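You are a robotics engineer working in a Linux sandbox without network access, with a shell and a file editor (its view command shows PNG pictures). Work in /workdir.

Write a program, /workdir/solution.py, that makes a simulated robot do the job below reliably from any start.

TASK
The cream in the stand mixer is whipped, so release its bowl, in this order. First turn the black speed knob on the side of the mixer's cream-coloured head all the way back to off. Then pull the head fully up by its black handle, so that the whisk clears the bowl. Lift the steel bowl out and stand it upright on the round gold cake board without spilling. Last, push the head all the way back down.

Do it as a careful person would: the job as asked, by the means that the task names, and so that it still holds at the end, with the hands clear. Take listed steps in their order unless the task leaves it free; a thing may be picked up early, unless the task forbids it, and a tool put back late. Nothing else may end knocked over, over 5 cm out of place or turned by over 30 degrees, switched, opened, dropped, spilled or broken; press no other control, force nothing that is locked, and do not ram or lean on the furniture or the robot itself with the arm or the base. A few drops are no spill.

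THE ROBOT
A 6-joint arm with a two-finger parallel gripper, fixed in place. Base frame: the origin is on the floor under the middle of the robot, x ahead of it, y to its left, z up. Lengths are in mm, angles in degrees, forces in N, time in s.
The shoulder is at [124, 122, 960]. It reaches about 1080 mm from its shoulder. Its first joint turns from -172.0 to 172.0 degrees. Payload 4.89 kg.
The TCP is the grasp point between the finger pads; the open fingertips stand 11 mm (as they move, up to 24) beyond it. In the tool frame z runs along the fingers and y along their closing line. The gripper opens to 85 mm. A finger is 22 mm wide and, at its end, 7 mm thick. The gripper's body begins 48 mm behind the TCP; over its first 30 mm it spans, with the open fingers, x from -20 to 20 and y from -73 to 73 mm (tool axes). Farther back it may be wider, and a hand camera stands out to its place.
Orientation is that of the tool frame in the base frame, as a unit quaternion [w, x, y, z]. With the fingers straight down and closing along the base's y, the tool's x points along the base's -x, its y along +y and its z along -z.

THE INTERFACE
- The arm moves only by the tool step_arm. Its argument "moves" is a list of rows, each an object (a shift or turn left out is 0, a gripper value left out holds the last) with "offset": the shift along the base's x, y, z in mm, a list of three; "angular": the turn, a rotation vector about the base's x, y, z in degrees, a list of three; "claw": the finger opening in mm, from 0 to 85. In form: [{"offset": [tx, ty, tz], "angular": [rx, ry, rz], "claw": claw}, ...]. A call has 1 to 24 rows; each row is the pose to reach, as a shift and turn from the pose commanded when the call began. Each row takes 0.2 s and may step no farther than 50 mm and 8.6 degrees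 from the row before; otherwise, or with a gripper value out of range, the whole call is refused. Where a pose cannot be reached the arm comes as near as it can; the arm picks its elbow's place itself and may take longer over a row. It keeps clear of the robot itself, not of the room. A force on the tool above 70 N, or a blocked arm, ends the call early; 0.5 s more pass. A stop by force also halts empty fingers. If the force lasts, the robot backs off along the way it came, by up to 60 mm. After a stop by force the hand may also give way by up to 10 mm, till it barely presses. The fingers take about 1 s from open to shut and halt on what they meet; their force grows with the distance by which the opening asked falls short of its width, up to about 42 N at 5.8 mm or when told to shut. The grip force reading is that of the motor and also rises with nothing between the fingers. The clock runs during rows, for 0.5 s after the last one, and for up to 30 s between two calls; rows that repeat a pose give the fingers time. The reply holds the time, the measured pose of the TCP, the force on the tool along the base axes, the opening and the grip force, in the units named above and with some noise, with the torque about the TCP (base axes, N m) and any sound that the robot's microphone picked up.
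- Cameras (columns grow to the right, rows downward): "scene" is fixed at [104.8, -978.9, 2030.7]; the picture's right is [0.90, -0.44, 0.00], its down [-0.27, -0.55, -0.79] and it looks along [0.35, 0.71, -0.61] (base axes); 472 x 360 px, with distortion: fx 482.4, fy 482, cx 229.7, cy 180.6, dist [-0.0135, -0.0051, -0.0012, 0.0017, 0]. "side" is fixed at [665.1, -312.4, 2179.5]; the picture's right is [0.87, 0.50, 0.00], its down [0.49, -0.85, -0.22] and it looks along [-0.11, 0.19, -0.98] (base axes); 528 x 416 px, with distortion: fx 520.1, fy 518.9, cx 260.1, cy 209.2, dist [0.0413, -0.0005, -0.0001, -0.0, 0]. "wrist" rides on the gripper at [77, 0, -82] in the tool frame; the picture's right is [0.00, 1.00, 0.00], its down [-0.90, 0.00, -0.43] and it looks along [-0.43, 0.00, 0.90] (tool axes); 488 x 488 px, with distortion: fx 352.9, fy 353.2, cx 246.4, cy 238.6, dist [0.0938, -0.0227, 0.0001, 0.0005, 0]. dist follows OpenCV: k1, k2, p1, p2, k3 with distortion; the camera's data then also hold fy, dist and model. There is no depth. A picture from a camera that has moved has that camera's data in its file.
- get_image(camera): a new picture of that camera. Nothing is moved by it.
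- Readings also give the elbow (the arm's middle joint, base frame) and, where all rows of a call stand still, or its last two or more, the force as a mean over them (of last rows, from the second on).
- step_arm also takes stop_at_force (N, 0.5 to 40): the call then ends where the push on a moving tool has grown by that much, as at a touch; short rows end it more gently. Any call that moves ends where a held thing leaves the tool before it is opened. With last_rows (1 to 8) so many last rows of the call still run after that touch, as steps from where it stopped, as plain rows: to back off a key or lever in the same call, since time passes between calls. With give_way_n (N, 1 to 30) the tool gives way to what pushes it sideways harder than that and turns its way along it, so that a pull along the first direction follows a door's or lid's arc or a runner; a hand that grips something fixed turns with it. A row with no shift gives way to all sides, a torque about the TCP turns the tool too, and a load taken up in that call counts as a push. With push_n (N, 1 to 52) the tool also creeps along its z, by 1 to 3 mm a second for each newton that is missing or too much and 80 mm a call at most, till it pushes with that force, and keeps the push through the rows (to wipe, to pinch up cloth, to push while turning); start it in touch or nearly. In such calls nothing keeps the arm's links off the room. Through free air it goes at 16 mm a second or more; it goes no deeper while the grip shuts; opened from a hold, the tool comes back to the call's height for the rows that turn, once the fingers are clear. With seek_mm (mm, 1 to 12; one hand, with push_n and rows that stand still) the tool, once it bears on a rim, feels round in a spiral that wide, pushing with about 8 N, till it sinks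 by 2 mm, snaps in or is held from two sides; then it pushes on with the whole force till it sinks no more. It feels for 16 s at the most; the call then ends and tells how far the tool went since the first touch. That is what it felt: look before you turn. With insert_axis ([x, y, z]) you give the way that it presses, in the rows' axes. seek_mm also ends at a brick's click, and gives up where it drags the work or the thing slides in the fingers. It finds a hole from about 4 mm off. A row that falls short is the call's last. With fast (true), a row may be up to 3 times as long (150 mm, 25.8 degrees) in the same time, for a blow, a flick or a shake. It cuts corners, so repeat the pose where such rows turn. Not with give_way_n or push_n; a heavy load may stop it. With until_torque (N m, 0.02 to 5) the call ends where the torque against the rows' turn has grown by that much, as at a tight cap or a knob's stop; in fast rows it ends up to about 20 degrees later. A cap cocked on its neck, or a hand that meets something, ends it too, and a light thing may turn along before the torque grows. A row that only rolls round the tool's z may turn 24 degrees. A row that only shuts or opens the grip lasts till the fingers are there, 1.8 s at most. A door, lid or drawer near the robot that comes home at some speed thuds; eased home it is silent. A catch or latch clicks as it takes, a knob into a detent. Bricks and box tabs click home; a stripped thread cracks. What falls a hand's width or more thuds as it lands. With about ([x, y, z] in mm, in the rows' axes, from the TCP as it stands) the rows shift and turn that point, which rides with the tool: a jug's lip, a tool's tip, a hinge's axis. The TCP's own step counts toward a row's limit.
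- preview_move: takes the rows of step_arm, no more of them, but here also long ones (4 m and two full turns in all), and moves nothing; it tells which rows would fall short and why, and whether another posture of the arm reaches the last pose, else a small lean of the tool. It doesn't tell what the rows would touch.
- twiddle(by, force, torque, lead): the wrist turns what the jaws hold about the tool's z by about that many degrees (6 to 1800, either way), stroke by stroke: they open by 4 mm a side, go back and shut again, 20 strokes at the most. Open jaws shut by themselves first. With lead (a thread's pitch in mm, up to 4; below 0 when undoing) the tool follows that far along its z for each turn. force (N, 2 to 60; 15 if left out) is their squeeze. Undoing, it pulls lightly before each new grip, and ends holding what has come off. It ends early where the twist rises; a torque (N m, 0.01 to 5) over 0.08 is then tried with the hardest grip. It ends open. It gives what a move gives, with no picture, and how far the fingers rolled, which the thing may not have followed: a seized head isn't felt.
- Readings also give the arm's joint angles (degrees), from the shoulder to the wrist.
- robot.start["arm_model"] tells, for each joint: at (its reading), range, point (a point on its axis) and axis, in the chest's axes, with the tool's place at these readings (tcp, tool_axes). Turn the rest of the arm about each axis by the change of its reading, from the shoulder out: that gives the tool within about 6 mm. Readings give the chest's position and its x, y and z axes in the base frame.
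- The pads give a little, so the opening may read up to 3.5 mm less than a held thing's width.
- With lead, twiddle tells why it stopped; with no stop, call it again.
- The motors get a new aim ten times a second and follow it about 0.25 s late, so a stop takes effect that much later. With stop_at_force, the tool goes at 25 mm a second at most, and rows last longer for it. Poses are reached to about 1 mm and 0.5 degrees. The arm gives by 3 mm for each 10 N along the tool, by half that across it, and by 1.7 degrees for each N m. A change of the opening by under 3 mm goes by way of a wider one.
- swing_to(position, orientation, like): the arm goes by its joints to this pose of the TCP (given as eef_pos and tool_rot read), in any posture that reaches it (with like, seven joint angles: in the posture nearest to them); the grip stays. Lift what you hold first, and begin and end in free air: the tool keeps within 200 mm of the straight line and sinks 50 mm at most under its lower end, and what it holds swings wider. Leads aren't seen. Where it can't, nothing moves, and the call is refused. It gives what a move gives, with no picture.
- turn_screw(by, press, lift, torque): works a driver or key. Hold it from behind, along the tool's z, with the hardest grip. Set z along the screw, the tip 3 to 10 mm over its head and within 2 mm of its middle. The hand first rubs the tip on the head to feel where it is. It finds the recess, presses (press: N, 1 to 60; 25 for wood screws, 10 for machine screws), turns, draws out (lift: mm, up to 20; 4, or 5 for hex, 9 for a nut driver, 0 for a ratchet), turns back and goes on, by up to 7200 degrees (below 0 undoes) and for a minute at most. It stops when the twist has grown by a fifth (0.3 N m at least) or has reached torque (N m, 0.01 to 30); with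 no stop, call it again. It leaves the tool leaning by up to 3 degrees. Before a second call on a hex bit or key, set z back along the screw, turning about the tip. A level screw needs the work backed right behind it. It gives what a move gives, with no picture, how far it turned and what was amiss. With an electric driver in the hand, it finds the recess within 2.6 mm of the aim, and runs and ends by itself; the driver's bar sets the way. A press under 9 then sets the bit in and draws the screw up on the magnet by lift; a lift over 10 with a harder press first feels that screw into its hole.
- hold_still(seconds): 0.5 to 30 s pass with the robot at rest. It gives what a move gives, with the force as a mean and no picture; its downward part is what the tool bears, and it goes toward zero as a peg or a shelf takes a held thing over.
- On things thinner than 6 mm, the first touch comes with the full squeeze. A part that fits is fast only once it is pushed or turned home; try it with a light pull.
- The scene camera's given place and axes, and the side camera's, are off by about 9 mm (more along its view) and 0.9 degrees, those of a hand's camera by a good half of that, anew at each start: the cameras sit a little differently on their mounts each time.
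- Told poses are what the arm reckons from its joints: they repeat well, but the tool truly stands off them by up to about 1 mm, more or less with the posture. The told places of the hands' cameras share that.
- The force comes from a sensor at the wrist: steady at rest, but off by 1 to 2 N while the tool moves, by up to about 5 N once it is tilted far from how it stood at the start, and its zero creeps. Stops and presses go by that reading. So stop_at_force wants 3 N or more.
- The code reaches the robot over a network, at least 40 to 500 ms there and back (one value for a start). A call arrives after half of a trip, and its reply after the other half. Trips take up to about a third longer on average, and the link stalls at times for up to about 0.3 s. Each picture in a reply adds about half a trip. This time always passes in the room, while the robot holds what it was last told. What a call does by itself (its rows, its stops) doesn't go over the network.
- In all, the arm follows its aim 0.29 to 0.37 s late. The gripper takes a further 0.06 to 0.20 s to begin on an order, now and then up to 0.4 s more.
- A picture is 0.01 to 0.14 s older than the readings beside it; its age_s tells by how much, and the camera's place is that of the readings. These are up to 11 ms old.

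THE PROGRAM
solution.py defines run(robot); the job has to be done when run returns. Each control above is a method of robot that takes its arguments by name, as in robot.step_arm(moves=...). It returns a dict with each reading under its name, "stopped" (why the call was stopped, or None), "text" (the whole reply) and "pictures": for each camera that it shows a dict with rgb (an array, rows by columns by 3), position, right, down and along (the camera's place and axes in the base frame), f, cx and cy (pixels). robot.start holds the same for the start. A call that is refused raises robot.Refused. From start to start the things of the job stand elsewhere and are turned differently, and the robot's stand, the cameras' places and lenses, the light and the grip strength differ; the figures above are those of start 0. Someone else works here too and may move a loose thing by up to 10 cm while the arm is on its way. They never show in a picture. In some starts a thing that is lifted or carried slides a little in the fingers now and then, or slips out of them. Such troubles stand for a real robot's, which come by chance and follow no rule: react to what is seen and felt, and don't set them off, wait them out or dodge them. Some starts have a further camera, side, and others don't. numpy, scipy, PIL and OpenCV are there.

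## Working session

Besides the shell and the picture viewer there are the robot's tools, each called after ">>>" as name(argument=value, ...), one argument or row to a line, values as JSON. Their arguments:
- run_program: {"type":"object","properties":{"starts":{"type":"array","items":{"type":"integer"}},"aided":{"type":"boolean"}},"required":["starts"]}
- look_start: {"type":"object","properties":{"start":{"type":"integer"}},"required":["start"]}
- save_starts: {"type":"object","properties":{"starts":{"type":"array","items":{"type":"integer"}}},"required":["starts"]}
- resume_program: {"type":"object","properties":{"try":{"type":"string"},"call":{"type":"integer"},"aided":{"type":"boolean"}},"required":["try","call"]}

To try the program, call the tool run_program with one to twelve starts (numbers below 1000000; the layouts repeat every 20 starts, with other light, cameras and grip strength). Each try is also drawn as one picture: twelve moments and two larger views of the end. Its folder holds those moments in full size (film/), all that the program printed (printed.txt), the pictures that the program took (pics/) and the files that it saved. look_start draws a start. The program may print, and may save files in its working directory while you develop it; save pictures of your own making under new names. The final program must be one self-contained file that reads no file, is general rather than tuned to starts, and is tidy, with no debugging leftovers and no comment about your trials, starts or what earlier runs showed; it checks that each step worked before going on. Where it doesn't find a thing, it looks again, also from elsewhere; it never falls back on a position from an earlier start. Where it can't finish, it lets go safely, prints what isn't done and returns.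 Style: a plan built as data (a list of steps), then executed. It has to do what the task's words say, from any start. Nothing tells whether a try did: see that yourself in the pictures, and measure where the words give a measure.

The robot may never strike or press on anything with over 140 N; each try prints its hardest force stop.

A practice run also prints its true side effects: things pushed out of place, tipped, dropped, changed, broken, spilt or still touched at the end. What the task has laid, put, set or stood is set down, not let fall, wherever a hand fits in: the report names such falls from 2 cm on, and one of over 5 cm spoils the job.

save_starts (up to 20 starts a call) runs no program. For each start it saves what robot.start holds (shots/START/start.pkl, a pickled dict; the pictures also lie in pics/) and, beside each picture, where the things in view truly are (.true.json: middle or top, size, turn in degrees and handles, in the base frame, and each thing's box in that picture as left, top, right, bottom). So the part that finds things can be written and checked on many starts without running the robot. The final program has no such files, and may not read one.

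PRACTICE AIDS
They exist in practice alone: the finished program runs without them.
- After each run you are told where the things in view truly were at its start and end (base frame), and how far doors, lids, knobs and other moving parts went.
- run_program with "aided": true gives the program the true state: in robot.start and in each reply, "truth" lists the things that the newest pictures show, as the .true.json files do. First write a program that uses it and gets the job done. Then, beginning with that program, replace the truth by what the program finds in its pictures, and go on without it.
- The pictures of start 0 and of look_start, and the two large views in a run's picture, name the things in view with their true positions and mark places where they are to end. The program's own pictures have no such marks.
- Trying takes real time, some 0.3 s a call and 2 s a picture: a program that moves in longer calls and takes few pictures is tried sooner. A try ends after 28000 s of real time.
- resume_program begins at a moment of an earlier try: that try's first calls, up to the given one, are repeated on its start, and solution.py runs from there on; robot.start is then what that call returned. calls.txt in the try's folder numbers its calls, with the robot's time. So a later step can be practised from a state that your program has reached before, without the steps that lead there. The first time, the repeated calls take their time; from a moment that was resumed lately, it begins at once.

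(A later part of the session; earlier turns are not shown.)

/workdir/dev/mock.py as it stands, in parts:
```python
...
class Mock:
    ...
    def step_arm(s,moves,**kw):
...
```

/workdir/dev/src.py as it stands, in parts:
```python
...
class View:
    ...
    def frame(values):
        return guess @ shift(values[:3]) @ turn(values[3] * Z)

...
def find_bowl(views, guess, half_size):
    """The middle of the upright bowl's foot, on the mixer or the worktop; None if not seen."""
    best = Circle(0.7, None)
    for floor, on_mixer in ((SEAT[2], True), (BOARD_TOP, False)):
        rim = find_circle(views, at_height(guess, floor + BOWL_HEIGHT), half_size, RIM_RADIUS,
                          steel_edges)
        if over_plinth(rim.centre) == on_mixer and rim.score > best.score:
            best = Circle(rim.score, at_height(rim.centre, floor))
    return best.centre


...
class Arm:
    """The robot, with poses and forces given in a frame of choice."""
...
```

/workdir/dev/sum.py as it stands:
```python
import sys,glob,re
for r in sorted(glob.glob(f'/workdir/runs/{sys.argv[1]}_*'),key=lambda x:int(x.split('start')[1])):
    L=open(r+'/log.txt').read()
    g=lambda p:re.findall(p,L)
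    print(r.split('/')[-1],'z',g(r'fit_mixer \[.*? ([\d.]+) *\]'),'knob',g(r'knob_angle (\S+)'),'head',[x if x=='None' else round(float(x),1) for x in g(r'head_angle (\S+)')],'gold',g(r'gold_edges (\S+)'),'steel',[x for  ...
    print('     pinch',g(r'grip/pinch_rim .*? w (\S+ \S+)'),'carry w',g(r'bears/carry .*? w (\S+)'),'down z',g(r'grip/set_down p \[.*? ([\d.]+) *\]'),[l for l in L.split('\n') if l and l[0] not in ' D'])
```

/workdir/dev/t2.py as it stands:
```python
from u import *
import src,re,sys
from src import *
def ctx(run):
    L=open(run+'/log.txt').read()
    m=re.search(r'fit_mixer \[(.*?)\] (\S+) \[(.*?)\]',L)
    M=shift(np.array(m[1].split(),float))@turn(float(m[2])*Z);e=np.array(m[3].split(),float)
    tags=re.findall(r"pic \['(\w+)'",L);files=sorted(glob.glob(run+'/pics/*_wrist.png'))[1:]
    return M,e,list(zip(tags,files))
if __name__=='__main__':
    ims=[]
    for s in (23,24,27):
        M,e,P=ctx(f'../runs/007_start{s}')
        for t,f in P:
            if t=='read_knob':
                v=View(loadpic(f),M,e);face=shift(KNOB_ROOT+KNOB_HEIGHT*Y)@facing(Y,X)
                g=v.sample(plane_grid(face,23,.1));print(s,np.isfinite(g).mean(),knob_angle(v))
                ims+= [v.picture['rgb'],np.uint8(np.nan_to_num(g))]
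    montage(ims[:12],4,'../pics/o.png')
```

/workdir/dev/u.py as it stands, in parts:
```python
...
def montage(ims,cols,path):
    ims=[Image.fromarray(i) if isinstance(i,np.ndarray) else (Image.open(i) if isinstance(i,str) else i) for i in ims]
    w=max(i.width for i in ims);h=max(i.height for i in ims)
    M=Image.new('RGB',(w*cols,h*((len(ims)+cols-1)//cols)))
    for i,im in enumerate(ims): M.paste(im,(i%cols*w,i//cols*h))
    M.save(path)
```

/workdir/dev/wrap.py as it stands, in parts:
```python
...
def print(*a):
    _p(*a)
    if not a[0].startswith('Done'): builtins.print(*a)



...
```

```bash
cd /workdir; python3 dev/sum.py 012 | cut -c1-330; sed -n '/Done: pull the head/,/Done: stand/p' runs/012_start31/log.txt | cut -c1-190 | grep -v "pic \["
```

```text
012_start24 z ['912.3'] knob ['43', '1'] head [-0.2, 49.8, 49.8, -0.1] gold ['0.93', '0.08', '0.24', '0.09', '0.43'] steel ['0.92', '0.59', '0.36', '0.92', '0.37', '0.92', '0.36', '0.91']
     pinch ['3.1 31.6', '3.5 32.2'] carry w [] down z ['136.1', '137.4'] ['stand the bowl on the cake board: the check does not hold yet']
012_start29 z ['909.5'] knob ['42', '1'] head [0.1, 49.8, 49.8, 0.2] gold ['0.94', '0.28', '0.43'] steel ['0.93', '0.5', '0.38', '0.94']
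     pinch ['4.1 23.5'] carry w [] down z ['136.5'] []
012_start31 z ['909.7'] knob ['42', '1'] head [0.0, 49.8, 49.6, 0.0] gold ['0.92', '0.19', '0.08', '0.92', '0.08', '0.44'] steel ['0.92', '0.6', '0.35', '0.92', '0.35', '0.91', '0.92', '0.59', '0.37', '0.87', '0.39', '0.9']
     pinch ['3.3 34.2', '6.0 37.6', '6.3 37.3', '3.6 34.0', '3.9 34.6', '6.9 37.2', '6.3 37.4', '3.3 33.9'] carry w [] down z ['136.2', '176.4', '142.6', '139.3'] ['stand the bowl on the cake board: the check does not hold yet', "stand the bowl on the cake board: the arm stopped on its way (stopped in row 7: the force on the too
012_start35 z ['911.'] knob ['44', '1'] head [0.0, 49.8, 49.8, 0.0] gold ['0.91', '0.02', '0.34', '0.1', '0.44'] steel ['0.92', '0.51', '0.42', '0.77', '0.43', '0.76', '0.38', '0.91']
     pinch ['3.5 27.5', '5.1 29.5', '5.9 30.5', '3.1 27.0'] carry w [] down z ['132.4', '142.9'] ['stand the bowl on the cake board: the check does not hold yet']
012_start37 z ['910.'] knob ['42', '0'] head [0.1, 49.8, 49.7, 0.1] gold ['0.94', '0.01', '0.18', '0.94', '0.06', '0.41'] steel ['0.93', '0.57', '0.36', '0.93', '0.36', '0.93', '0.93', '0.58', '0.36', '0.92']
     pinch ['4.0 18.0', '4.0 17.9', '3.6 18.4'] carry w [] down z ['138.2', '175.6', '136.9'] ['stand the bowl on the cake board: the check does not hold yet']
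012_start39 z ['912.7'] knob ['43', '1'] head [-0.2, 49.8, 49.6, -0.2] gold ['0.94', '0.06', '0.27', '0.09', '0.42'] steel ['0.93', '0.58', '0.34', '0.93', '0.35', '0.93', '0.37', '0.93']
     pinch ['3.6 27.9', '6.0 32.0', '6.8 32.0', '4.0 28.8'] carry w [] down z ['141.4', '137.3'] ['stand the bowl on the cake board: the check does not hold yet']
Done: pull the head fully up
  [38] t76 move_bowl/carry_out p [399.8 -20.8 480.9] F [-0.1  0.6 -0.4] T [-0.06 -0.    0.03] w 85.2 0.0 q [-21.  73.]  
  [39] t79 survey_board/sb p [ 395.6 -274.3  346.1] F [0.1 0.8 0. ] T [-0.11  0.05  0.  ] w 85.2 0.1 q [-5. 59.]  
   == gold_edges 0.92 [ 190. -423.    3.] base [917.   76.6 912.7]
  [41] t83 survey_bowl/move_bowl p [367.1 110.7 321.6] F [0.9 1.3 0.6] T [-0.12  0.08  0.04] w 85.2 0.1 q [-56. 104.]  
  [43] t85 survey_bowl/move_bowl p [389.8  38.2 320.6] F [ 0.4  1.1 -0.2] T [-0.14  0.08  0.04] w 85.2 0.0 q [-35. 104.]  
   == steel_edges 0.92 [206.5   0.  190. ] base [ 606.  -210.5 1099.7]
   == steel_edges 0.6 [172. -21. 153.] base [ 645.2 -220.1 1062.7]
  [45] t88 take_bowl/move_bowl p [269.2 -87.4 223.3] F [ 0.4  1.2 -0.5] T [-0.11  0.11  0.11] w 30.3 0.1 q [-19. 114.]  
  [46] t91 approach/pinch_rim p [226.4 -94.5 175.5] F [0.7 0.8 0. ] T [-0.06  0.1   0.05] w 30.3 0.0 q [-21. 108.]  
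  [47] t92 bears/pinch_rim p [226.4 -94.4 175.7] F [ 0.8  1.2 -0.6] T [-0.13  0.16  0.07] w 30.3 0.0 q [-21. 108.]  
  [48] t95 grip/pinch_rim p [226.4 -94.1 174.8] F [ 1.8  0.3 -2.7] T [-0.86 -0.05  0.02] w 3.3 34.2 q [-22. 108.]  
  [49] t98 carry/take_bowl p [226.8 -94.4 199.9] F [ 0.6  1.  -9.3] T [-0.93 -0.04  0.06] w 3.6 34.3 q [-21. 105.]  
  [50] t100 bears/load p [226.8 -94.4 200. ] F [ 0.7  0.8 -9.1] T [-0.92 -0.04  0.04] w 3.6 33.9 q [-21. 105.]  
  [51] t104 carry/carry_to p [ 237.9 -319.1  175.1] F [-0.1  1.2 -8.7] T [-0.95 -0.13  0.07] w 3.6 34.7 q [-2. 81.]  
  [52] t105 bears/load p [ 238.5 -319.1  175.2] F [ 0.3  1.4 -9.4] T [-0.99 -0.06  0.11] w 3.6 35.3 q [-2. 81.]  
  [53] t112 carry/carry_to p [ 257.  -485.2  174.6] F [ 1.1  0.6 -9. ] T [-0.93 -0.11  0.03] w 3.6 34.0 q [ 8. 51.]  
  [54] t114 bears/load p [ 257.1 -484.8  174.9] F [ 0.2  1.2 -8.7] T [-0.93 -0.18  0.07] w 3.6 34.7 q [ 8. 52.]  
   == gold_edges 0.19 [ 188.1 -423.     3. ] base [918.3  75.3 912.7]
  [56] t116 bears/load p [ 257.1 -484.8  174.8] F [ 0.4  1.5 -8.6] T [-0.95 -0.18  0.1 ] w 3.6 34.1 q [ 8. 52.]  
  [57] t121 set_down/move_bowl p [ 256.8 -484.7  139.5] F [ 1.   0.7 -8.6] T [-0.87 -0.12  0.04] w 3.6 34.8 q [ 8. 56.]  
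  [58] t123 set_down/move_bowl p [ 256.8 -484.7  136.5] F [ 1.  -0.6 -7.2] T [-0.79 -0.09 -0.01] w 3.6 34.9 q [ 8. 56.] stopped in row 6: the force on the tool changed by as much as was aske
  [59] t124 bears/load p [ 256.6 -484.6  136.5] F [ 1.1  0.3 -8.4] T [-0.82 -0.1   0.  ] w 3.6 34.1 q [ 8. 56.]  
  [60] t126 set_down/move_bowl p [ 256.8 -484.7  136.4] F [ 1.1 -0.7 -2.7] T [-0.86 -0.17  0.06] w 3.6 33.8 q [ 8. 56.]  
  [61] t127 bears/load p [ 257.  -484.7  136.4] F [ 1.1 -1.6 -1.8] T [-0.83 -0.16  0.03] w 3.6 34.5 q [ 8. 56.]  
  [62] t130 grip/set_down p [ 256.5 -485.2  136.2] F [ 0.6  1.2 -0.1] T [-0.11  0.1   0.06] w 30.0 0.1 q [ 8. 55.]  
  [63] t132 set_down/move_bowl p [ 299.  -473.   181.8] F [ 0.3  1.1 -0.2] T [-0.09  0.05  0.09] w 30.0 0.0 q [11. 67.]  
  [64] t134 survey_bowl/bowl_is_on_board p [ 378.9 -253.1  323.4] F [-0.   1.1 -0.1] T [-0.12 -0.02  0.04] w 84.9 0.0 q [-4. 82.]  
  [66] t136 survey_bowl/bowl_is_on_board p [ 400.9 -320.   320.3] F [ 0.4  0.6 -0.4] T [-0.06  0.08  0.03] w 84.9 0.0 q [ 5. 71.]  
   == steel_edges 0.35 [ 291.1 -363.8  190. ] base [ 803.6  106.4 1099.7]
   == steel_edges 0.92 [ 225.1 -390.8  153. ] base [ 869.4   78.7 1062.7]
   == gold_edges 0.08 [ 204.1 -410.3    3. ] base [898.   77.7 912.7]
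stand the bowl on the cake board: the check does not hold yet
  [68] t140 move_bowl/carry_out p [400.6 -19.3 480.5] F [ 1.2  0.8 -0.2] T [-0.08  0.15  0.03] w 84.9 0.1 q [-21.  73.]  
  [69] t142 survey_bowl/uncover_board p [ 378.3 -250.7  323.9] F [ 0.7  1.3 -0.2] T [-0.13  0.13  0.03] w 84.9 0.0 q [-4. 82.]  
  [71] t144 survey_bowl/uncover_board p [ 399.2 -316.1  320.5] F [ 0.2  0.9 -0.7] T [-0.13  0.08  0.02] w 84.9 0.1 q [ 5. 72.]  
   == steel_edges 0.35 [ 291.1 -362.3  190. ] base [ 802.6  105.3 1099.7]
   == steel_edges 0.91 [ 225.1 -390.8  153. ] base [ 869.4   78.7 1062.7]
  [73] t147 take_bowl/uncover_board p [ 287.9 -477.3  187. ] F [ 0.8  1.1 -0.8] T [-0.11  0.17  0.1 ] w 30.0 0.0 q [12. 61.]  
  [74] t150 approach/pinch_rim p [ 245.7 -484.7  138.2] F [0.9 1.1 0. ] T [-0.1   0.13  0.06] w 30.0 0.0 q [ 8. 51.]  
  [75] t152 bears/pinch_rim p [ 245.8 -484.8  138. ] F [ 0.7  1.1 -0.6] T [-0.12  0.13  0.06] w 30.0 0.1 q [ 8. 51.]  
  [76] t154 grip/pinch_rim p [ 245.9 -485.2  137.9] F [ 2.8 -0.6 -0.1] T [-0.37  0.04 -0.08] w 6.0 37.6 q [ 8. 51.]  
  [77] t155 grip/take_bowl p [ 245.  -485.3  137.8] F [0.4 0.8 0.1] T [-0.08  0.04  0.06] w 30.0 0.0 q [ 8. 51.]  
  [78] t156 approach/pinch_rim p [ 232.  -486.2  137.9] F [ 1.1  0.6 -0.7] T [-0.05  0.18  0.03] w 30.0 0.1 q [ 8. 43.]  
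  [79] t158 bears/pinch_rim p [ 232.1 -486.2  138.1] F [0.8 0.8 0.2] T [-0.06  0.09  0.05] w 30.0 0.0 q [ 8. 43.]  
  [80] t159 grip/pinch_rim p [ 232.6 -486.7  137.7] F [ 1.7 -1.6  0. ] T [-0.56 -0.12 -0.08] w 6.3 37.3 q [ 8. 44.]  
  [81] t161 grip/take_bowl p [ 232.3 -486.2  137.7] F [0.2 0.1 0.4] T [0.01 0.   0.  ] w 30.0 0.0 q [ 8. 43.]  
  [82] t163 approach/pinch_rim p [ 257.7 -481.2  138.1] F [0.6 0.5 0.2] T [-0.03  0.08  0.01] w 30.0 0.1 q [ 7. 57.]  
  [83] t164 bears/pinch_rim p [ 257.7 -481.2  138. ] F [0.6 0.5 0.4] T [-0.04  0.05  0.02] w 30.0 0.0 q [ 7. 57.]  
  [84] t166 grip/pinch_rim p [ 258.  -481.5  137.8] F [ 2.   0.4 -0.1] T [-0.72 -0.28  0.03] w 3.6 34.0 q [ 7. 58.]  
  [85] t169 carry/take_bowl p [ 258.2 -481.6  175.4] F [ 0.9  1.6 -8.7] T [-0.98 -0.15  0.09] w 3.6 34.8 q [ 7. 53.]  
  [86] t170 bears/load p [ 257.7 -481.5  175.1] F [ 0.8  1.4 -8.9] T [-0.95 -0.14  0.07] w 3.6 34.5 q [ 7. 53.]  
  [87] t176 carry/carry_to p [224.1 -94.8 200. ] F [ 0.8  0.5 -8.6] T [-0.85 -0.07  0.02] w 3.3 34.2 q [-22. 104.]  
  [88] t177 bears/load p [224.2 -94.9 199.9] F [ 0.5  0.5 -8.6] T [-0.86 -0.11  0.01] w 3.3 33.9 q [-22. 104.]  
  [89] t178 carry/carry_to p [224.1 -94.8 199.9] F [ 0.4  0.5 -7.9] T [-0.84 -0.16  0.01] w 3.3 34.2 q [-22. 104.]  
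  [90] t180 bears/load p [224.2 -94.9 199.9] F [ 0.6  0.4 -8.2] T [-0.84 -0.12  0.01] w 3.3 34.2 q [-22. 104.]  
  [91] t181 bears/load p [224.1 -94.8 199.9] F [ 0.4  0.5 -8.4] T [-0.86 -0.12  0.02] w 3.3 33.4 q [-22. 104.]  
  [92] t186 set_down/uncover_board p [225.  -94.2 176.7] F [ 0.8  0.6 -6.9] T [-0.93 -0.03  0.09] w 3.3 33.5 q [-22. 107.] stopped in row 19: the force on the tool changed by as much as was 
  [93] t187 bears/load p [224.9 -94.2 176.7] F [ 0.9  0.6 -6.9] T [-0.85 -0.14  0.03] w 3.3 33.5 q [-22. 107.]  
  [94] t188 set_down/uncover_board p [225.1 -94.6 176.5] F [ 1.7 -1.6  0.4] T [-0.7  -0.15  0.01] w 3.3 33.8 q [-21. 107.]  
  [95] t190 bears/load p [225.1 -94.6 176.4] F [ 1.8 -1.6 -0.3] T [-0.72 -0.09  0.01] w 3.3 34.0 q [-21. 107.]  
  [96] t193 grip/set_down p [225.3 -95.  176.4] F [0.6 1.3 0.3] T [-0.13  0.07  0.07] w 30.0 0.1 q [-21. 107.]  
  [97] t196 set_down/uncover_board p [350.3 -74.5 315.1] F [ 0.7  1.  -0.9] T [-0.09  0.18  0.07] w 30.0 0.1 q [-15. 111.]  
  [98] t198 uncover_board/move_bowl p [400.1 -19.  480.1] F [ 0.7  0.4 -0.4] T [-0.04  0.11  0.01] w 84.9 0.1 q [-21.  74.]  
  [99] t201 survey_board/sb p [ 396.4 -273.5  347. ] F [ 0.4  0.4 -0.1] T [-0.04  0.08 -0.02] w 84.9 0.0 q [-5. 60.]  
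   == gold_edges 0.92 [ 190. -423.    3.] base [917.   76.6 912.7]
  [101] t204 survey_bowl/move_bowl p [367.4 110.5 321.4] F [0.8 1.  0. ] T [-0.1   0.11  0.01] w 84.9 0.2 q [-56. 104.]  
  [103] t206 survey_bowl/move_bowl p [390.   38.1 320.6] F [ 0.2  0.6 -0.3] T [-0.06  0.05  0.01] w 84.9 0.1 q [-35. 104.]  
   == steel_edges 0.92 [202.3   1.9 190. ] base [ 607.6 -214.9 1099.7]
   == steel_edges 0.59 [166.3 -19.1 153. ] base [ 647.9 -225.5 1062.7]
  [105] t209 take_bowl/move_bowl p [265.5 -84.9 223.2] F [0.8 1.2 0. ] T [-0.08  0.1   0.11] w 29.7 0.1 q [-20. 115.]  
  [106] t213 approach/pinch_rim p [221.6 -92.2 175.5] F [ 0.1  0.4 -0.4] T [-0.01  0.04  0.02] w 29.7 0.0 q [-22. 107.]  
  [107] t214 bears/pinch_rim p [221.7 -92.2 175.5] F [-0.   0.7 -0.5] T [-0.04  0.04  0.04] w 29.7 0.0 q [-22. 107.]  
  [108] t216 grip/pinch_rim p [222.  -92.2 175.3] F [1.6 0.6 0.2] T [-0.47 -0.18 -0.02] w 3.9 34.6 q [-22. 107.]  
  [109] t219 carry/take_bowl p [222.3 -92.4 200. ] F [ 1.1  0.8 -8.8] T [-0.88 -0.02  0.02] w 3.9 34.7 q [-22. 105.]  
  [110] t220 bears/load p [221.5 -92.9 200. ] F [ 0.5  0.8 -8.7] T [-0.91 -0.08  0.05] w 3.9 35.1 q [-22. 104.]  
  [111] t224 carry/carry_to p [ 215.9 -318.2  175.1] F [ 0.6  1.1 -8.6] T [-0.93 -0.09  0.08] w 3.9 35.2 q [-3. 78.]  
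  [112] t225 bears/load p [ 215.8 -318.1  175.1] F [ 0.3  1.3 -8.7] T [-0.97 -0.12  0.09] w 3.9 35.0 q [-3. 78.]  
  [113] t229 carry/carry_to p [ 227.3 -389.9  174.9] F [ 0.6  0.8 -8.9] T [-0.92 -0.21  0.06] w 3.3 34.2 q [ 0. 70.] stopped in row 7: the force on the tool changed by as much as was aske 
stand the bowl on the cake board: the arm stopped on its way (stopped in row 7: the force on the tool changed by as much as was asked; the commanded pose now lies on the row's line, as far a
  [114] t231 bears/load p [ 227.1 -389.6  174.8] F [ 0.6  0.2 -8.3] T [-0.79 -0.24  0.  ] w 3.3 34.0 q [ 0. 70.]  
  [115] t236 set_down/let_go p [ 227.6 -390.4  142.4] F [ 0.9 -0.1 -6.4] T [-0.78 -0.09  0.03] w 3.3 34.0 q [ 1. 73.] stopped in row 24: the force on the tool changed by as much as was ask 
  [116] t238 bears/load p [ 227.5 -389.9  142.6] F [ 0.9 -0.1 -6.1] T [-0.81 -0.23  0.04] w 3.3 33.8 q [ 1. 73.]  
  [117] t239 set_down/let_go p [ 228.2 -389.8  142.5] F [ 2.2 -1.5 -1.4] T [-0.78  0.01  0.04] w 3.3 33.6 q [ 1. 73.]  
  [118] t240 bears/load p [ 228.3 -389.7  142.4] F [ 1.3 -1.7 -0.9] T [-0.83 -0.12  0.1 ] w 3.3 33.6 q [ 1. 73.]  
  [119] t243 grip/set_down p [ 228.1 -390.   142.6] F [1.1 1.1 0.5] T [-0.11  0.11  0.06] w 30.0 0.1 q [ 1. 73.]  
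  [120] t245 set_down/let_go p [ 268.8 -376.1  188.1] F [ 0.4  1.1 -0.1] T [-0.09  0.05  0.08] w 30.0 0.2 q [ 4. 83.]  
  [121] t249 move_bowl/carry_out p [400.  -18.8 480.2] F [ 1.2  0.8 -0.1] T [-0.08  0.16  0.03] w 85.2 0.0 q [-21.  74.]  
  [122] t251 survey_bowl/move_bowl p [ 374.3 -159.2  326.7] F [1.1 1.4 0.4] T [-0.14  0.14  0.04] w 85.2 0.1 q [-11.  93.]  
  [124] t253 survey_bowl/move_bowl p [ 366.5 -225.6  320.9] F [0.4 1.  0.3] T [-0.12  0.04  0.03] w 85.2 0.0 q [-4. 82.]  
   == steel_edges 0.37 [ 249.9 -245.   190. ] base [ 748.7   -6.7 1099.7]
   == steel_edges 0.87 [ 191.4 -293.   153. ] base [ 824.   -14.2 1062.7]
  [126] t255 take_bowl/move_bowl p [ 254.4 -379.9  186.9] F [0.4 0.7 0.3] T [-0.05  0.04  0.06] w 30.0 0.1 q [ 5. 78.]  
  [127] t259 approach/pinch_rim p [ 211.4 -386.5  137.5] F [ 1.   1.4 -0.2] T [-0.13  0.15  0.09] w 30.0 0.1 q [ 1. 69.]  
  [128] t260 bears/pinch_rim p [ 211.6 -386.5  137.4] F [ 1.2  1.2 -0.2] T [-0.1   0.17  0.07] w 30.0 0.2 q [ 1. 69.]  
  [129] t262 grip/pinch_rim p [ 211.2 -386.6  135.5] F [1.6 0.4 0. ] T [-0.41 -0.06 -0.06] w 6.9 37.2 q [ 1. 69.]  
  [130] t264 grip/take_bowl p [ 210.9 -386.6  137.9] F [ 1.1  0.2 -0.3] T [-0.01  0.15  0.01] w 29.7 0.0 q [ 1. 69.]  
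  [131] t265 approach/pinch_rim p [ 198.8 -388.4  138. ] F [0.5 0.1 0.2] T [ 0.03  0.04 -0.01] w 29.7 0.2 q [ 1. 63.]  
  [132] t266 bears/pinch_rim p [ 198.8 -388.4  137.5] F [0.4 0.6 0.1] T [-0.04  0.06  0.03] w 29.7 0.1 q [ 1. 63.]  
  [133] t268 grip/pinch_rim p [ 198.8 -388.8  136.6] F [ 1.3 -0.1 -0.2] T [-0.62  0.01  0.04] w 6.3 37.4 q [ 1. 64.]  
  [134] t270 grip/take_bowl p [ 199.1 -387.9  138.1] F [ 0.8  0.9 -0.5] T [-0.11  0.12  0.08] w 30.0 0.0 q [ 1. 63.]  
  [135] t272 approach/pinch_rim p [ 224.1 -383.7  137.9] F [ 0.4  1.3 -0.3] T [-0.13  0.09  0.07] w 30.0 0.1 q [ 0. 74.]  
  [136] t273 bears/pinch_rim p [ 224.  -383.5  137.9] F [-0.1  1.1 -0.4] T [-0.11  0.04  0.07] w 30.0 0.0 q [ 0. 74.]  
  [137] t275 grip/pinch_rim p [ 223.6 -384.2  136.5] F [2.3 2.6 0.6] T [-0.66 -0.29  0.01] w 3.3 33.9 q [ 0. 74.]  
  [138] t280 carry/take_bowl p [ 223.7 -384.3  175. ] F [ 0.6  0.8 -8.9] T [-0.86 -0.17  0.05] w 3.6 34.7 q [ 0. 70.]  
  [139] t281 bears/load p [ 223.7 -384.3  175. ] F [ 0.1  0.7 -8.6] T [-0.86 -0.25  0.05] w 3.6 34.4 q [ 0. 70.]  
  [140] t287 carry/carry_to p [ 246.1 -502.1  174.4] F [ 0.1  0.8 -8.6] T [-0.76 -0.47  0.05] w 3.6 34.2 q [ 5. 52.]  
  [141] t288 bears/load p [ 246.  -501.8  174.4] F [ 0.1  1.2 -9. ] T [-0.82 -0.45  0.07] w 3.6 34.5 q [ 5. 53.]  
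   == gold_edges 0.08 [ 191.5 -421.5    3. ] base [914.9  76.6 912.7]
  [143] t290 bears/load p [ 246.  -501.8  174.4] F [-0.2  1.5 -9. ] T [-0.84 -0.47  0.1 ] w 3.6 33.9 q [ 5. 53.]  
  [144] t295 set_down/move_bowl p [ 246.3 -501.6  139.9] F [ 0.5  1.5 -7.6] T [-0.87 -0.4   0.1 ] w 3.6 34.6 q [ 5. 57.]  
  [145] t297 set_down/move_bowl p [ 246.6 -501.4  139.7] F [ 0.5  0.5 -6.3] T [-0.85 -0.37  0.11] w 3.6 34.2 q [ 5. 57.] stopped in row 4: the force on the tool changed by as much as was ask
  [146] t298 bears/load p [ 246.5 -501.5  139.6] F [ 0.4  1.2 -7.3] T [-0.81 -0.4   0.1 ] w 3.6 34.7 q [ 5. 57.]  
  [147] t299 set_down/move_bowl p [ 246.9 -501.7  139.5] F [ 1.6 -0.1 -2.3] T [-0.74 -0.35  0.09] w 3.6 33.9 q [ 5. 57.]  
  [148] t301 bears/load p [ 247.2 -501.6  139.3] F [ 2.1 -0.6 -1.6] T [-0.76 -0.31  0.07] w 3.6 34.2 q [ 5. 57.]  
  [149] t303 grip/set_down p [ 246.9 -502.1  139.3] F [-0.1  1.8  0. ] T [-0.21  0.01  0.13] w 30.0 0.1 q [ 5. 56.]  
  [150] t305 set_down/move_bowl p [ 282.8 -477.8  185.3] F [ 0.4  2.5 -0.7] T [-0.28  0.11  0.18] w 30.0 0.1 q [ 7. 71.]  
  [151] t308 survey_bowl/bowl_is_on_board p [ 373.8 -283.2  327. ] F [ 0.2  1.3 -0.1] T [-0.13  0.02  0.06] w 84.9 0.0 q [ 1. 79.]  
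  [153] t310 survey_bowl/bowl_is_on_board p [ 363.5 -350.1  320.4] F [0.5 0.5 0.3] T [-0.04  0.08  0.02] w 84.9 0.0 q [ 4. 63.]  
   == steel_edges 0.39 [ 248.3 -371.8  190. ] base [ 839.6   81.8 1099.7]
   == steel_edges 0.9 [ 188.3 -421.3  153. ] base [ 917.    74.3 1062.7]
   == gold_edges 0.44 [ 189.8 -422.8    3. ] base [917.   76.4 912.7]
Done: stand the bowl on the cake board
```

```bash
cd /workdir/dev; sed -n '/Done: pull the head/,/Done: stand/p' ../runs/012_start35/log.txt | cut -c1-150 | grep -v "pic \[" | sed -n 15,75p; python3 - <<'EOF'
from t2 import *
M,e,P=ctx('../runs/012_start35')
ims=[]
for t,f in [p for p in P if p[0]=='survey_bowl'][2:]:
    ims.append(f)
montage(ims,3,'../pics/o.png')
EOF
```

```text
  [51] t113 carry/carry_to p [ 300.1 -312.8  174.2] F [-2.4 -3.  -7. ] T [-0.45 -0.54 -0.2 ] w 4.3 28.4 q [ 9. 84.]  
  [52] t115 bears/load p [ 300.  -312.7  174.4] F [-2.5 -3.1 -7.3] T [-0.45 -0.53 -0.19] w 4.3 28.8 q [ 9. 84.]  
  [53] t125 carry/carry_to p [ 389.7 -515.2  174.7] F [-3. -2. -8.] T [-0.55 -0.68 -0.06] w 4.3 29.0 q [22. 51.]  
  [54] t126 bears/load p [ 389.3 -515.1  174.6] F [-2.6 -2.6 -7.5] T [-0.44 -0.66 -0.1 ] w 4.3 28.7 q [22. 51.]  
   == gold_edges 0.02 [ 228.2 -485.3    3. ] base [932.3 220.1 914. ]
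  [56] t128 bears/load p [ 389.3 -515.1  174.6] F [-3.1 -3.1 -8. ] T [-0.4  -0.69 -0.12] w 4.3 28.3 q [22. 51.]  
  [57] t134 set_down/move_bowl p [ 388.9 -515.6  139.1] F [-3.3 -1.8 -7. ] T [-0.55 -0.78 -0.02] w 4.3 28.2 q [22. 55.]  
  [58] t136 set_down/move_bowl p [ 389.5 -515.4  135.4] F [-3.5 -2.  -7.2] T [-0.45 -0.58 -0.04] w 3.9 27.7 q [22. 56.] stopped in row 6: the force on
  [59] t138 bears/load p [ 389.4 -515.1  135.9] F [-3.2 -2.5 -6.4] T [-0.42 -0.63 -0.05] w 3.9 27.9 q [22. 55.]  
  [60] t140 set_down/move_bowl p [ 390.  -515.8  134. ] F [-1.  -2.4 -1.4] T [-0.24 -0.72 -0.15] w 3.5 27.8 q [22. 55.]  
  [61] t141 bears/load p [ 389.9 -515.7  133.6] F [-1.3 -2.2 -2.9] T [-0.28 -0.66 -0.13] w 3.5 27.3 q [22. 55.]  
  [62] t143 set_down/move_bowl p [ 390.  -515.1  132.5] F [-0.2 -4.2  0.6] T [-0.25 -0.4  -0.07] w 3.1 26.5 q [22. 56.]  
  [63] t144 bears/load p [ 390.  -515.   132.4] F [-0.1 -4.2  1.7] T [-0.13 -0.54 -0.12] w 3.1 27.7 q [22. 56.]  
  [64] t147 grip/set_down p [ 390.3 -516.   132.4] F [-3.1 -2.3  0.7] T [ 0.26 -0.4  -0.07] w 30.0 0.1 q [22. 55.]  
  [65] t149 set_down/move_bowl p [ 429.8 -499.5  177.8] F [-3.3 -3.3  1. ] T [ 0.33 -0.4  -0.17] w 30.0 0.1 q [26. 65.]  
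  [66] t152 survey_bowl/bowl_is_on_board p [ 480.  -288.7  320.9] F [-2.4 -1.4  0.2] T [ 0.18 -0.35  0.06] w 85.0 0.1 q [14. 80.]  
  [68] t155 survey_bowl/bowl_is_on_board p [ 525.3 -353.1  320.4] F [-1.8 -1.6  0.3] T [ 0.19 -0.25 -0.01] w 85.0 0.1 q [24. 65.]  
   == steel_edges 0.42 [ 412.4 -398.   190. ] base [ 740.3  288.6 1101. ]
   == steel_edges 0.77 [ 355.4 -425.   153. ] base [ 799.7  267.4 1064. ]
   == gold_edges 0.34 [ 265.4 -386.     3. ] base [835.8 176.2 914. ]
stand the bowl on the cake board: the check does not hold yet
  [70] t159 move_bowl/carry_out p [399.9 -18.5 479.9] F [-2.7 -2.7  1.6] T [ 0.33 -0.42 -0.16] w 85.0 0.1 q [-9. 72.]  
  [71] t162 survey_bowl/move_bowl p [ 484.2 -286.1  319.8] F [-2.8 -1.2 -0.3] T [ 0.11 -0.35  0.09] w 85.0 0.0 q [14. 80.]  
  [73] t164 survey_bowl/move_bowl p [ 529.6 -350.5  320.3] F [-2.8 -1.1  0.7] T [ 0.13 -0.4   0.03] w 85.0 0.0 q [25. 66.]  
   == steel_edges 0.43 [ 413.9 -396.5  190. ] base [ 738.2  288.6 1101. ]
   == steel_edges 0.76 [ 355.4 -425.   153. ] base [ 799.7  267.4 1064. ]
  [75] t168 take_bowl/move_bowl p [ 427.1 -505.   185.5] F [-3.  -3.7  1.3] T [ 0.39 -0.39 -0.24] w 30.0 0.0 q [27. 59.]  
  [76] t171 approach/pinch_rim p [ 384.7 -515.9  138.5] F [-3.  -2.3  2.1] T [ 0.28 -0.5  -0.09] w 30.0 0.0 q [22. 52.]  
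  [77] t173 bears/pinch_rim p [ 384.8 -516.   138.7] F [-2.9 -2.6  1.8] T [ 0.32 -0.45 -0.13] w 30.0 0.1 q [22. 52.]  
  [78] t175 grip/pinch_rim p [ 385.3 -516.8  138.8] F [-2.  -5.1  1.6] T [ 0.13 -0.52 -0.12] w 5.1 29.5 q [22. 52.]  
  [79] t176 grip/take_bowl p [ 384.6 -515.9  138.8] F [-2.3 -2.5  0.7] T [ 0.3  -0.33 -0.11] w 30.0 0.0 q [22. 52.]  
  [80] t178 approach/pinch_rim p [ 372.3 -519.2  138.4] F [-3.  -1.8  1.6] T [ 0.23 -0.45 -0.1 ] w 30.0 0.1 q [22. 44.]  
  [81] t179 bears/pinch_rim p [ 372.4 -519.4  138.3] F [-2.8 -2.7  1.2] T [ 0.32 -0.42 -0.15] w 30.0 0.0 q [22. 44.]  
  [82] t181 grip/pinch_rim p [ 372.6 -519.6  136.7] F [-1.9 -1.2  1.1] T [-0.07 -0.62 -0.21] w 5.9 30.5 q [22. 44.]  
  [83] t183 grip/take_bowl p [ 372.6 -519.   137.9] F [-3.1 -2.5  1.2] T [ 0.3  -0.44 -0.17] w 30.0 0.1 q [22. 44.]  
  [84] t186 approach/pinch_rim p [ 397.4 -511.8  137.7] F [-3.7 -2.8  1. ] T [ 0.32 -0.49 -0.08] w 30.0 0.1 q [22. 58.]  
  [85] t187 bears/pinch_rim p [ 397.4 -511.7  137.7] F [-3.7 -2.9  0.9] T [ 0.33 -0.49 -0.08] w 30.0 0.0 q [22. 58.]  
  [86] t189 grip/pinch_rim p [ 397.4 -511.7  137.4] F [-3.  -2.3  0.9] T [ 0.33 -0.54 -0.17] w 3.1 27.0 q [22. 58.]  
  [87] t192 carry/take_bowl p [ 397.2 -512.1  174.4] F [-2.5 -2.1 -7.7] T [-0.49 -0.74 -0.07] w 4.3 28.6 q [22. 54.]  
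  [88] t194 bears/load p [ 397.2 -512.1  174.3] F [-2.6 -2.  -7.6] T [-0.49 -0.76 -0.07] w 4.3 28.3 q [22. 54.]  
  [89] t200 carry/carry_to p [ 294.9 -478.9  175. ] F [-3.3 -1.9 -7.9] T [-0.55 -0.69 -0.07] w 4.3 28.2 q [15. 50.]  
  [90] t201 bears/load p [ 294.9 -478.9  175.2] F [-3.5 -1.8 -7.7] T [-0.55 -0.74 -0.07] w 4.3 28.3 q [15. 50.]  
   == gold_edges 0.1 [ 263.9 -386.     3. ] base [836.9 175.1 914. ]
  [92] t203 bears/load p [ 294.9 -478.9  175.2] F [-3.5 -2.  -7.8] T [-0.52 -0.74 -0.08] w 4.3 28.0 q [15. 50.]  
  [93] t209 set_down/move_bowl p [ 294.7 -478.8  143.9] F [-3.5 -2.3 -7. ] T [-0.4  -0.74 -0.09] w 4.3 27.8 q [15. 53.] stopped in row 24: the force o
  [94] t211 bears/load p [ 294.8 -479.1  144.2] F [-3.2 -2.  -6.6] T [-0.47 -0.74 -0.09] w 4.3 28.1 q [15. 53.]  
  [95] t212 set_down/move_bowl p [ 295.5 -479.3  143.4] F [-4.1 -4.8 -1.4] T [-0.29 -0.83 -0.07] w 3.9 28.1 q [15. 53.]  
  [96] t214 bears/load p [ 295.4 -479.3  143.1] F [-3.8 -4.9 -1. ] T [-0.28 -0.82 -0.09] w 3.9 28.2 q [15. 53.]  
  [97] t217 grip/set_down p [ 296.1 -479.4  142.9] F [-3.5 -1.6  0.9] T [ 0.19 -0.46 -0.03] w 30.0 0.1 q [15. 53.]  
  [98] t219 set_down/move_bowl p [ 336.4 -467.3  189.5] F [-3.4 -3.3  0.9] T [ 0.32 -0.43 -0.2 ] w 30.0 0.0 q [19. 63.]  
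  [99] t221 survey_bowl/bowl_is_on_board p [ 396.1 -248.1  320.1] F [-2.7 -1.1 -0.2] T [ 0.11 -0.35  0.06] w 84.6 0.2 q [ 4. 81.]  
  [101] t224 survey_bowl/bowl_is_on_board p [ 440.2 -312.8  320.2] F [-2.8 -1.6 -0.2] T [ 0.19 -0.35 -0.01] w 84.6 0.0 q [15. 70.]  
   == steel_edges 0.38 [ 317.3 -353.1  190. ] base [ 775.9  189.5 1101. ]
   == steel_edges 0.91 [ 261.8 -387.6  153. ] base [ 839.5  174.7 1064. ]
   == gold_edges 0.44 [ 264.8 -384.6    3. ] base [835.3 174.7 914. ]
Done: stand the bowl on the cake board
```

View /workdir/pics/o.png

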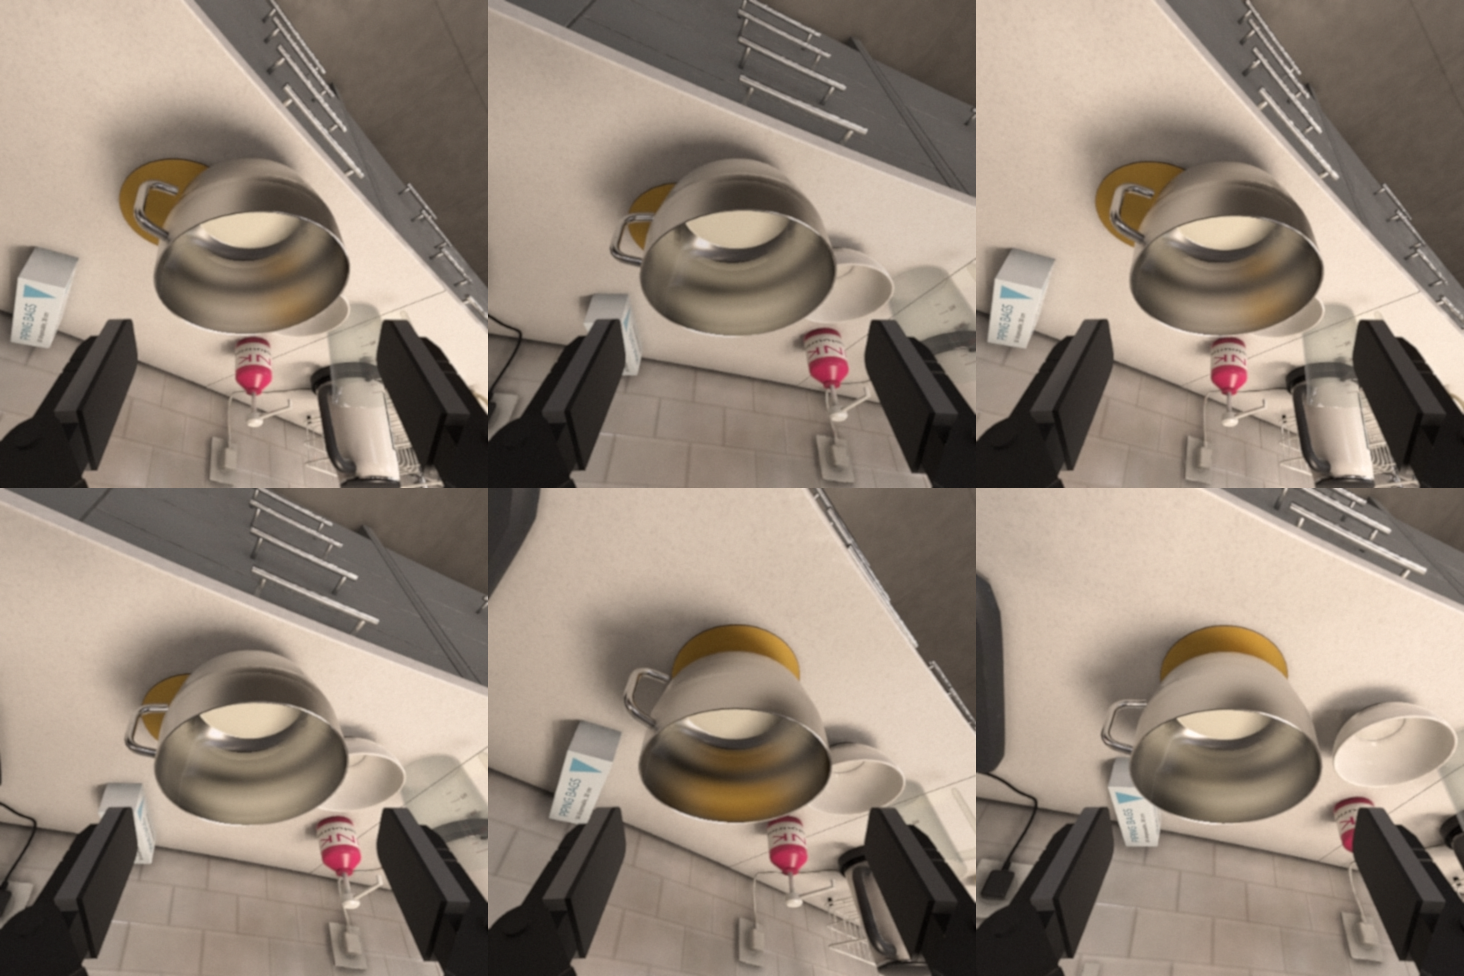

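```bash
cd /workdir/dev; sed -i 's/best = Circle(0.7, None)/best = Circle(0.6, None)/' src.py
cat > inj2.py <<'EOF'


# ================================================================ dev fault injection
import os, inspect
_rng = np.random.default_rng(int.from_bytes(os.urandom(4), 'little'))
_run2 = run
_WHERE = {21: -20, 22: -70, 23: -110, 24: -150, 25: -195, 28: -260, 29: -300, 30: 1}


def run(robot):
    y0 = _WHERE[int(os.getcwd().split('start')[1])]
    _f = Arm.follow
    done = []

    class R:
        start = robot.start; Refused = robot.Refused

        def __getattr__(s, n):
            if n != 'step_arm': return getattr(robot, n)

            def call(moves, **kw):
                if not done and 'carry' in [x.function for x in inspect.stack(0)]:
                    arm = _L.job.arm
                    for i, m in enumerate(moves):
                        y = arm.aim[1, 3] + (arm.frame[:3, :3].T @ m['offset'])[1] + 94
                        if y < y0 and i < len(moves) - 1 and (y0 < 0 or i > 6):
                            builtins.print('INJECT opening at bowl y', round(y), 'row', i, 'of', len(moves))
                            done.append(1)
                            for k in moves[i:]: k['claw'] = 0
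                            for k in moves[i:min(i + 3, len(moves) - 1)]: k['claw'] = 14
                            break
                return robot.step_arm(moves=moves, **kw)
            return call
    _run2(R())
EOF
cat src.py wrap.py inj2.py > ../solution.py
```

```text
(no output)
```

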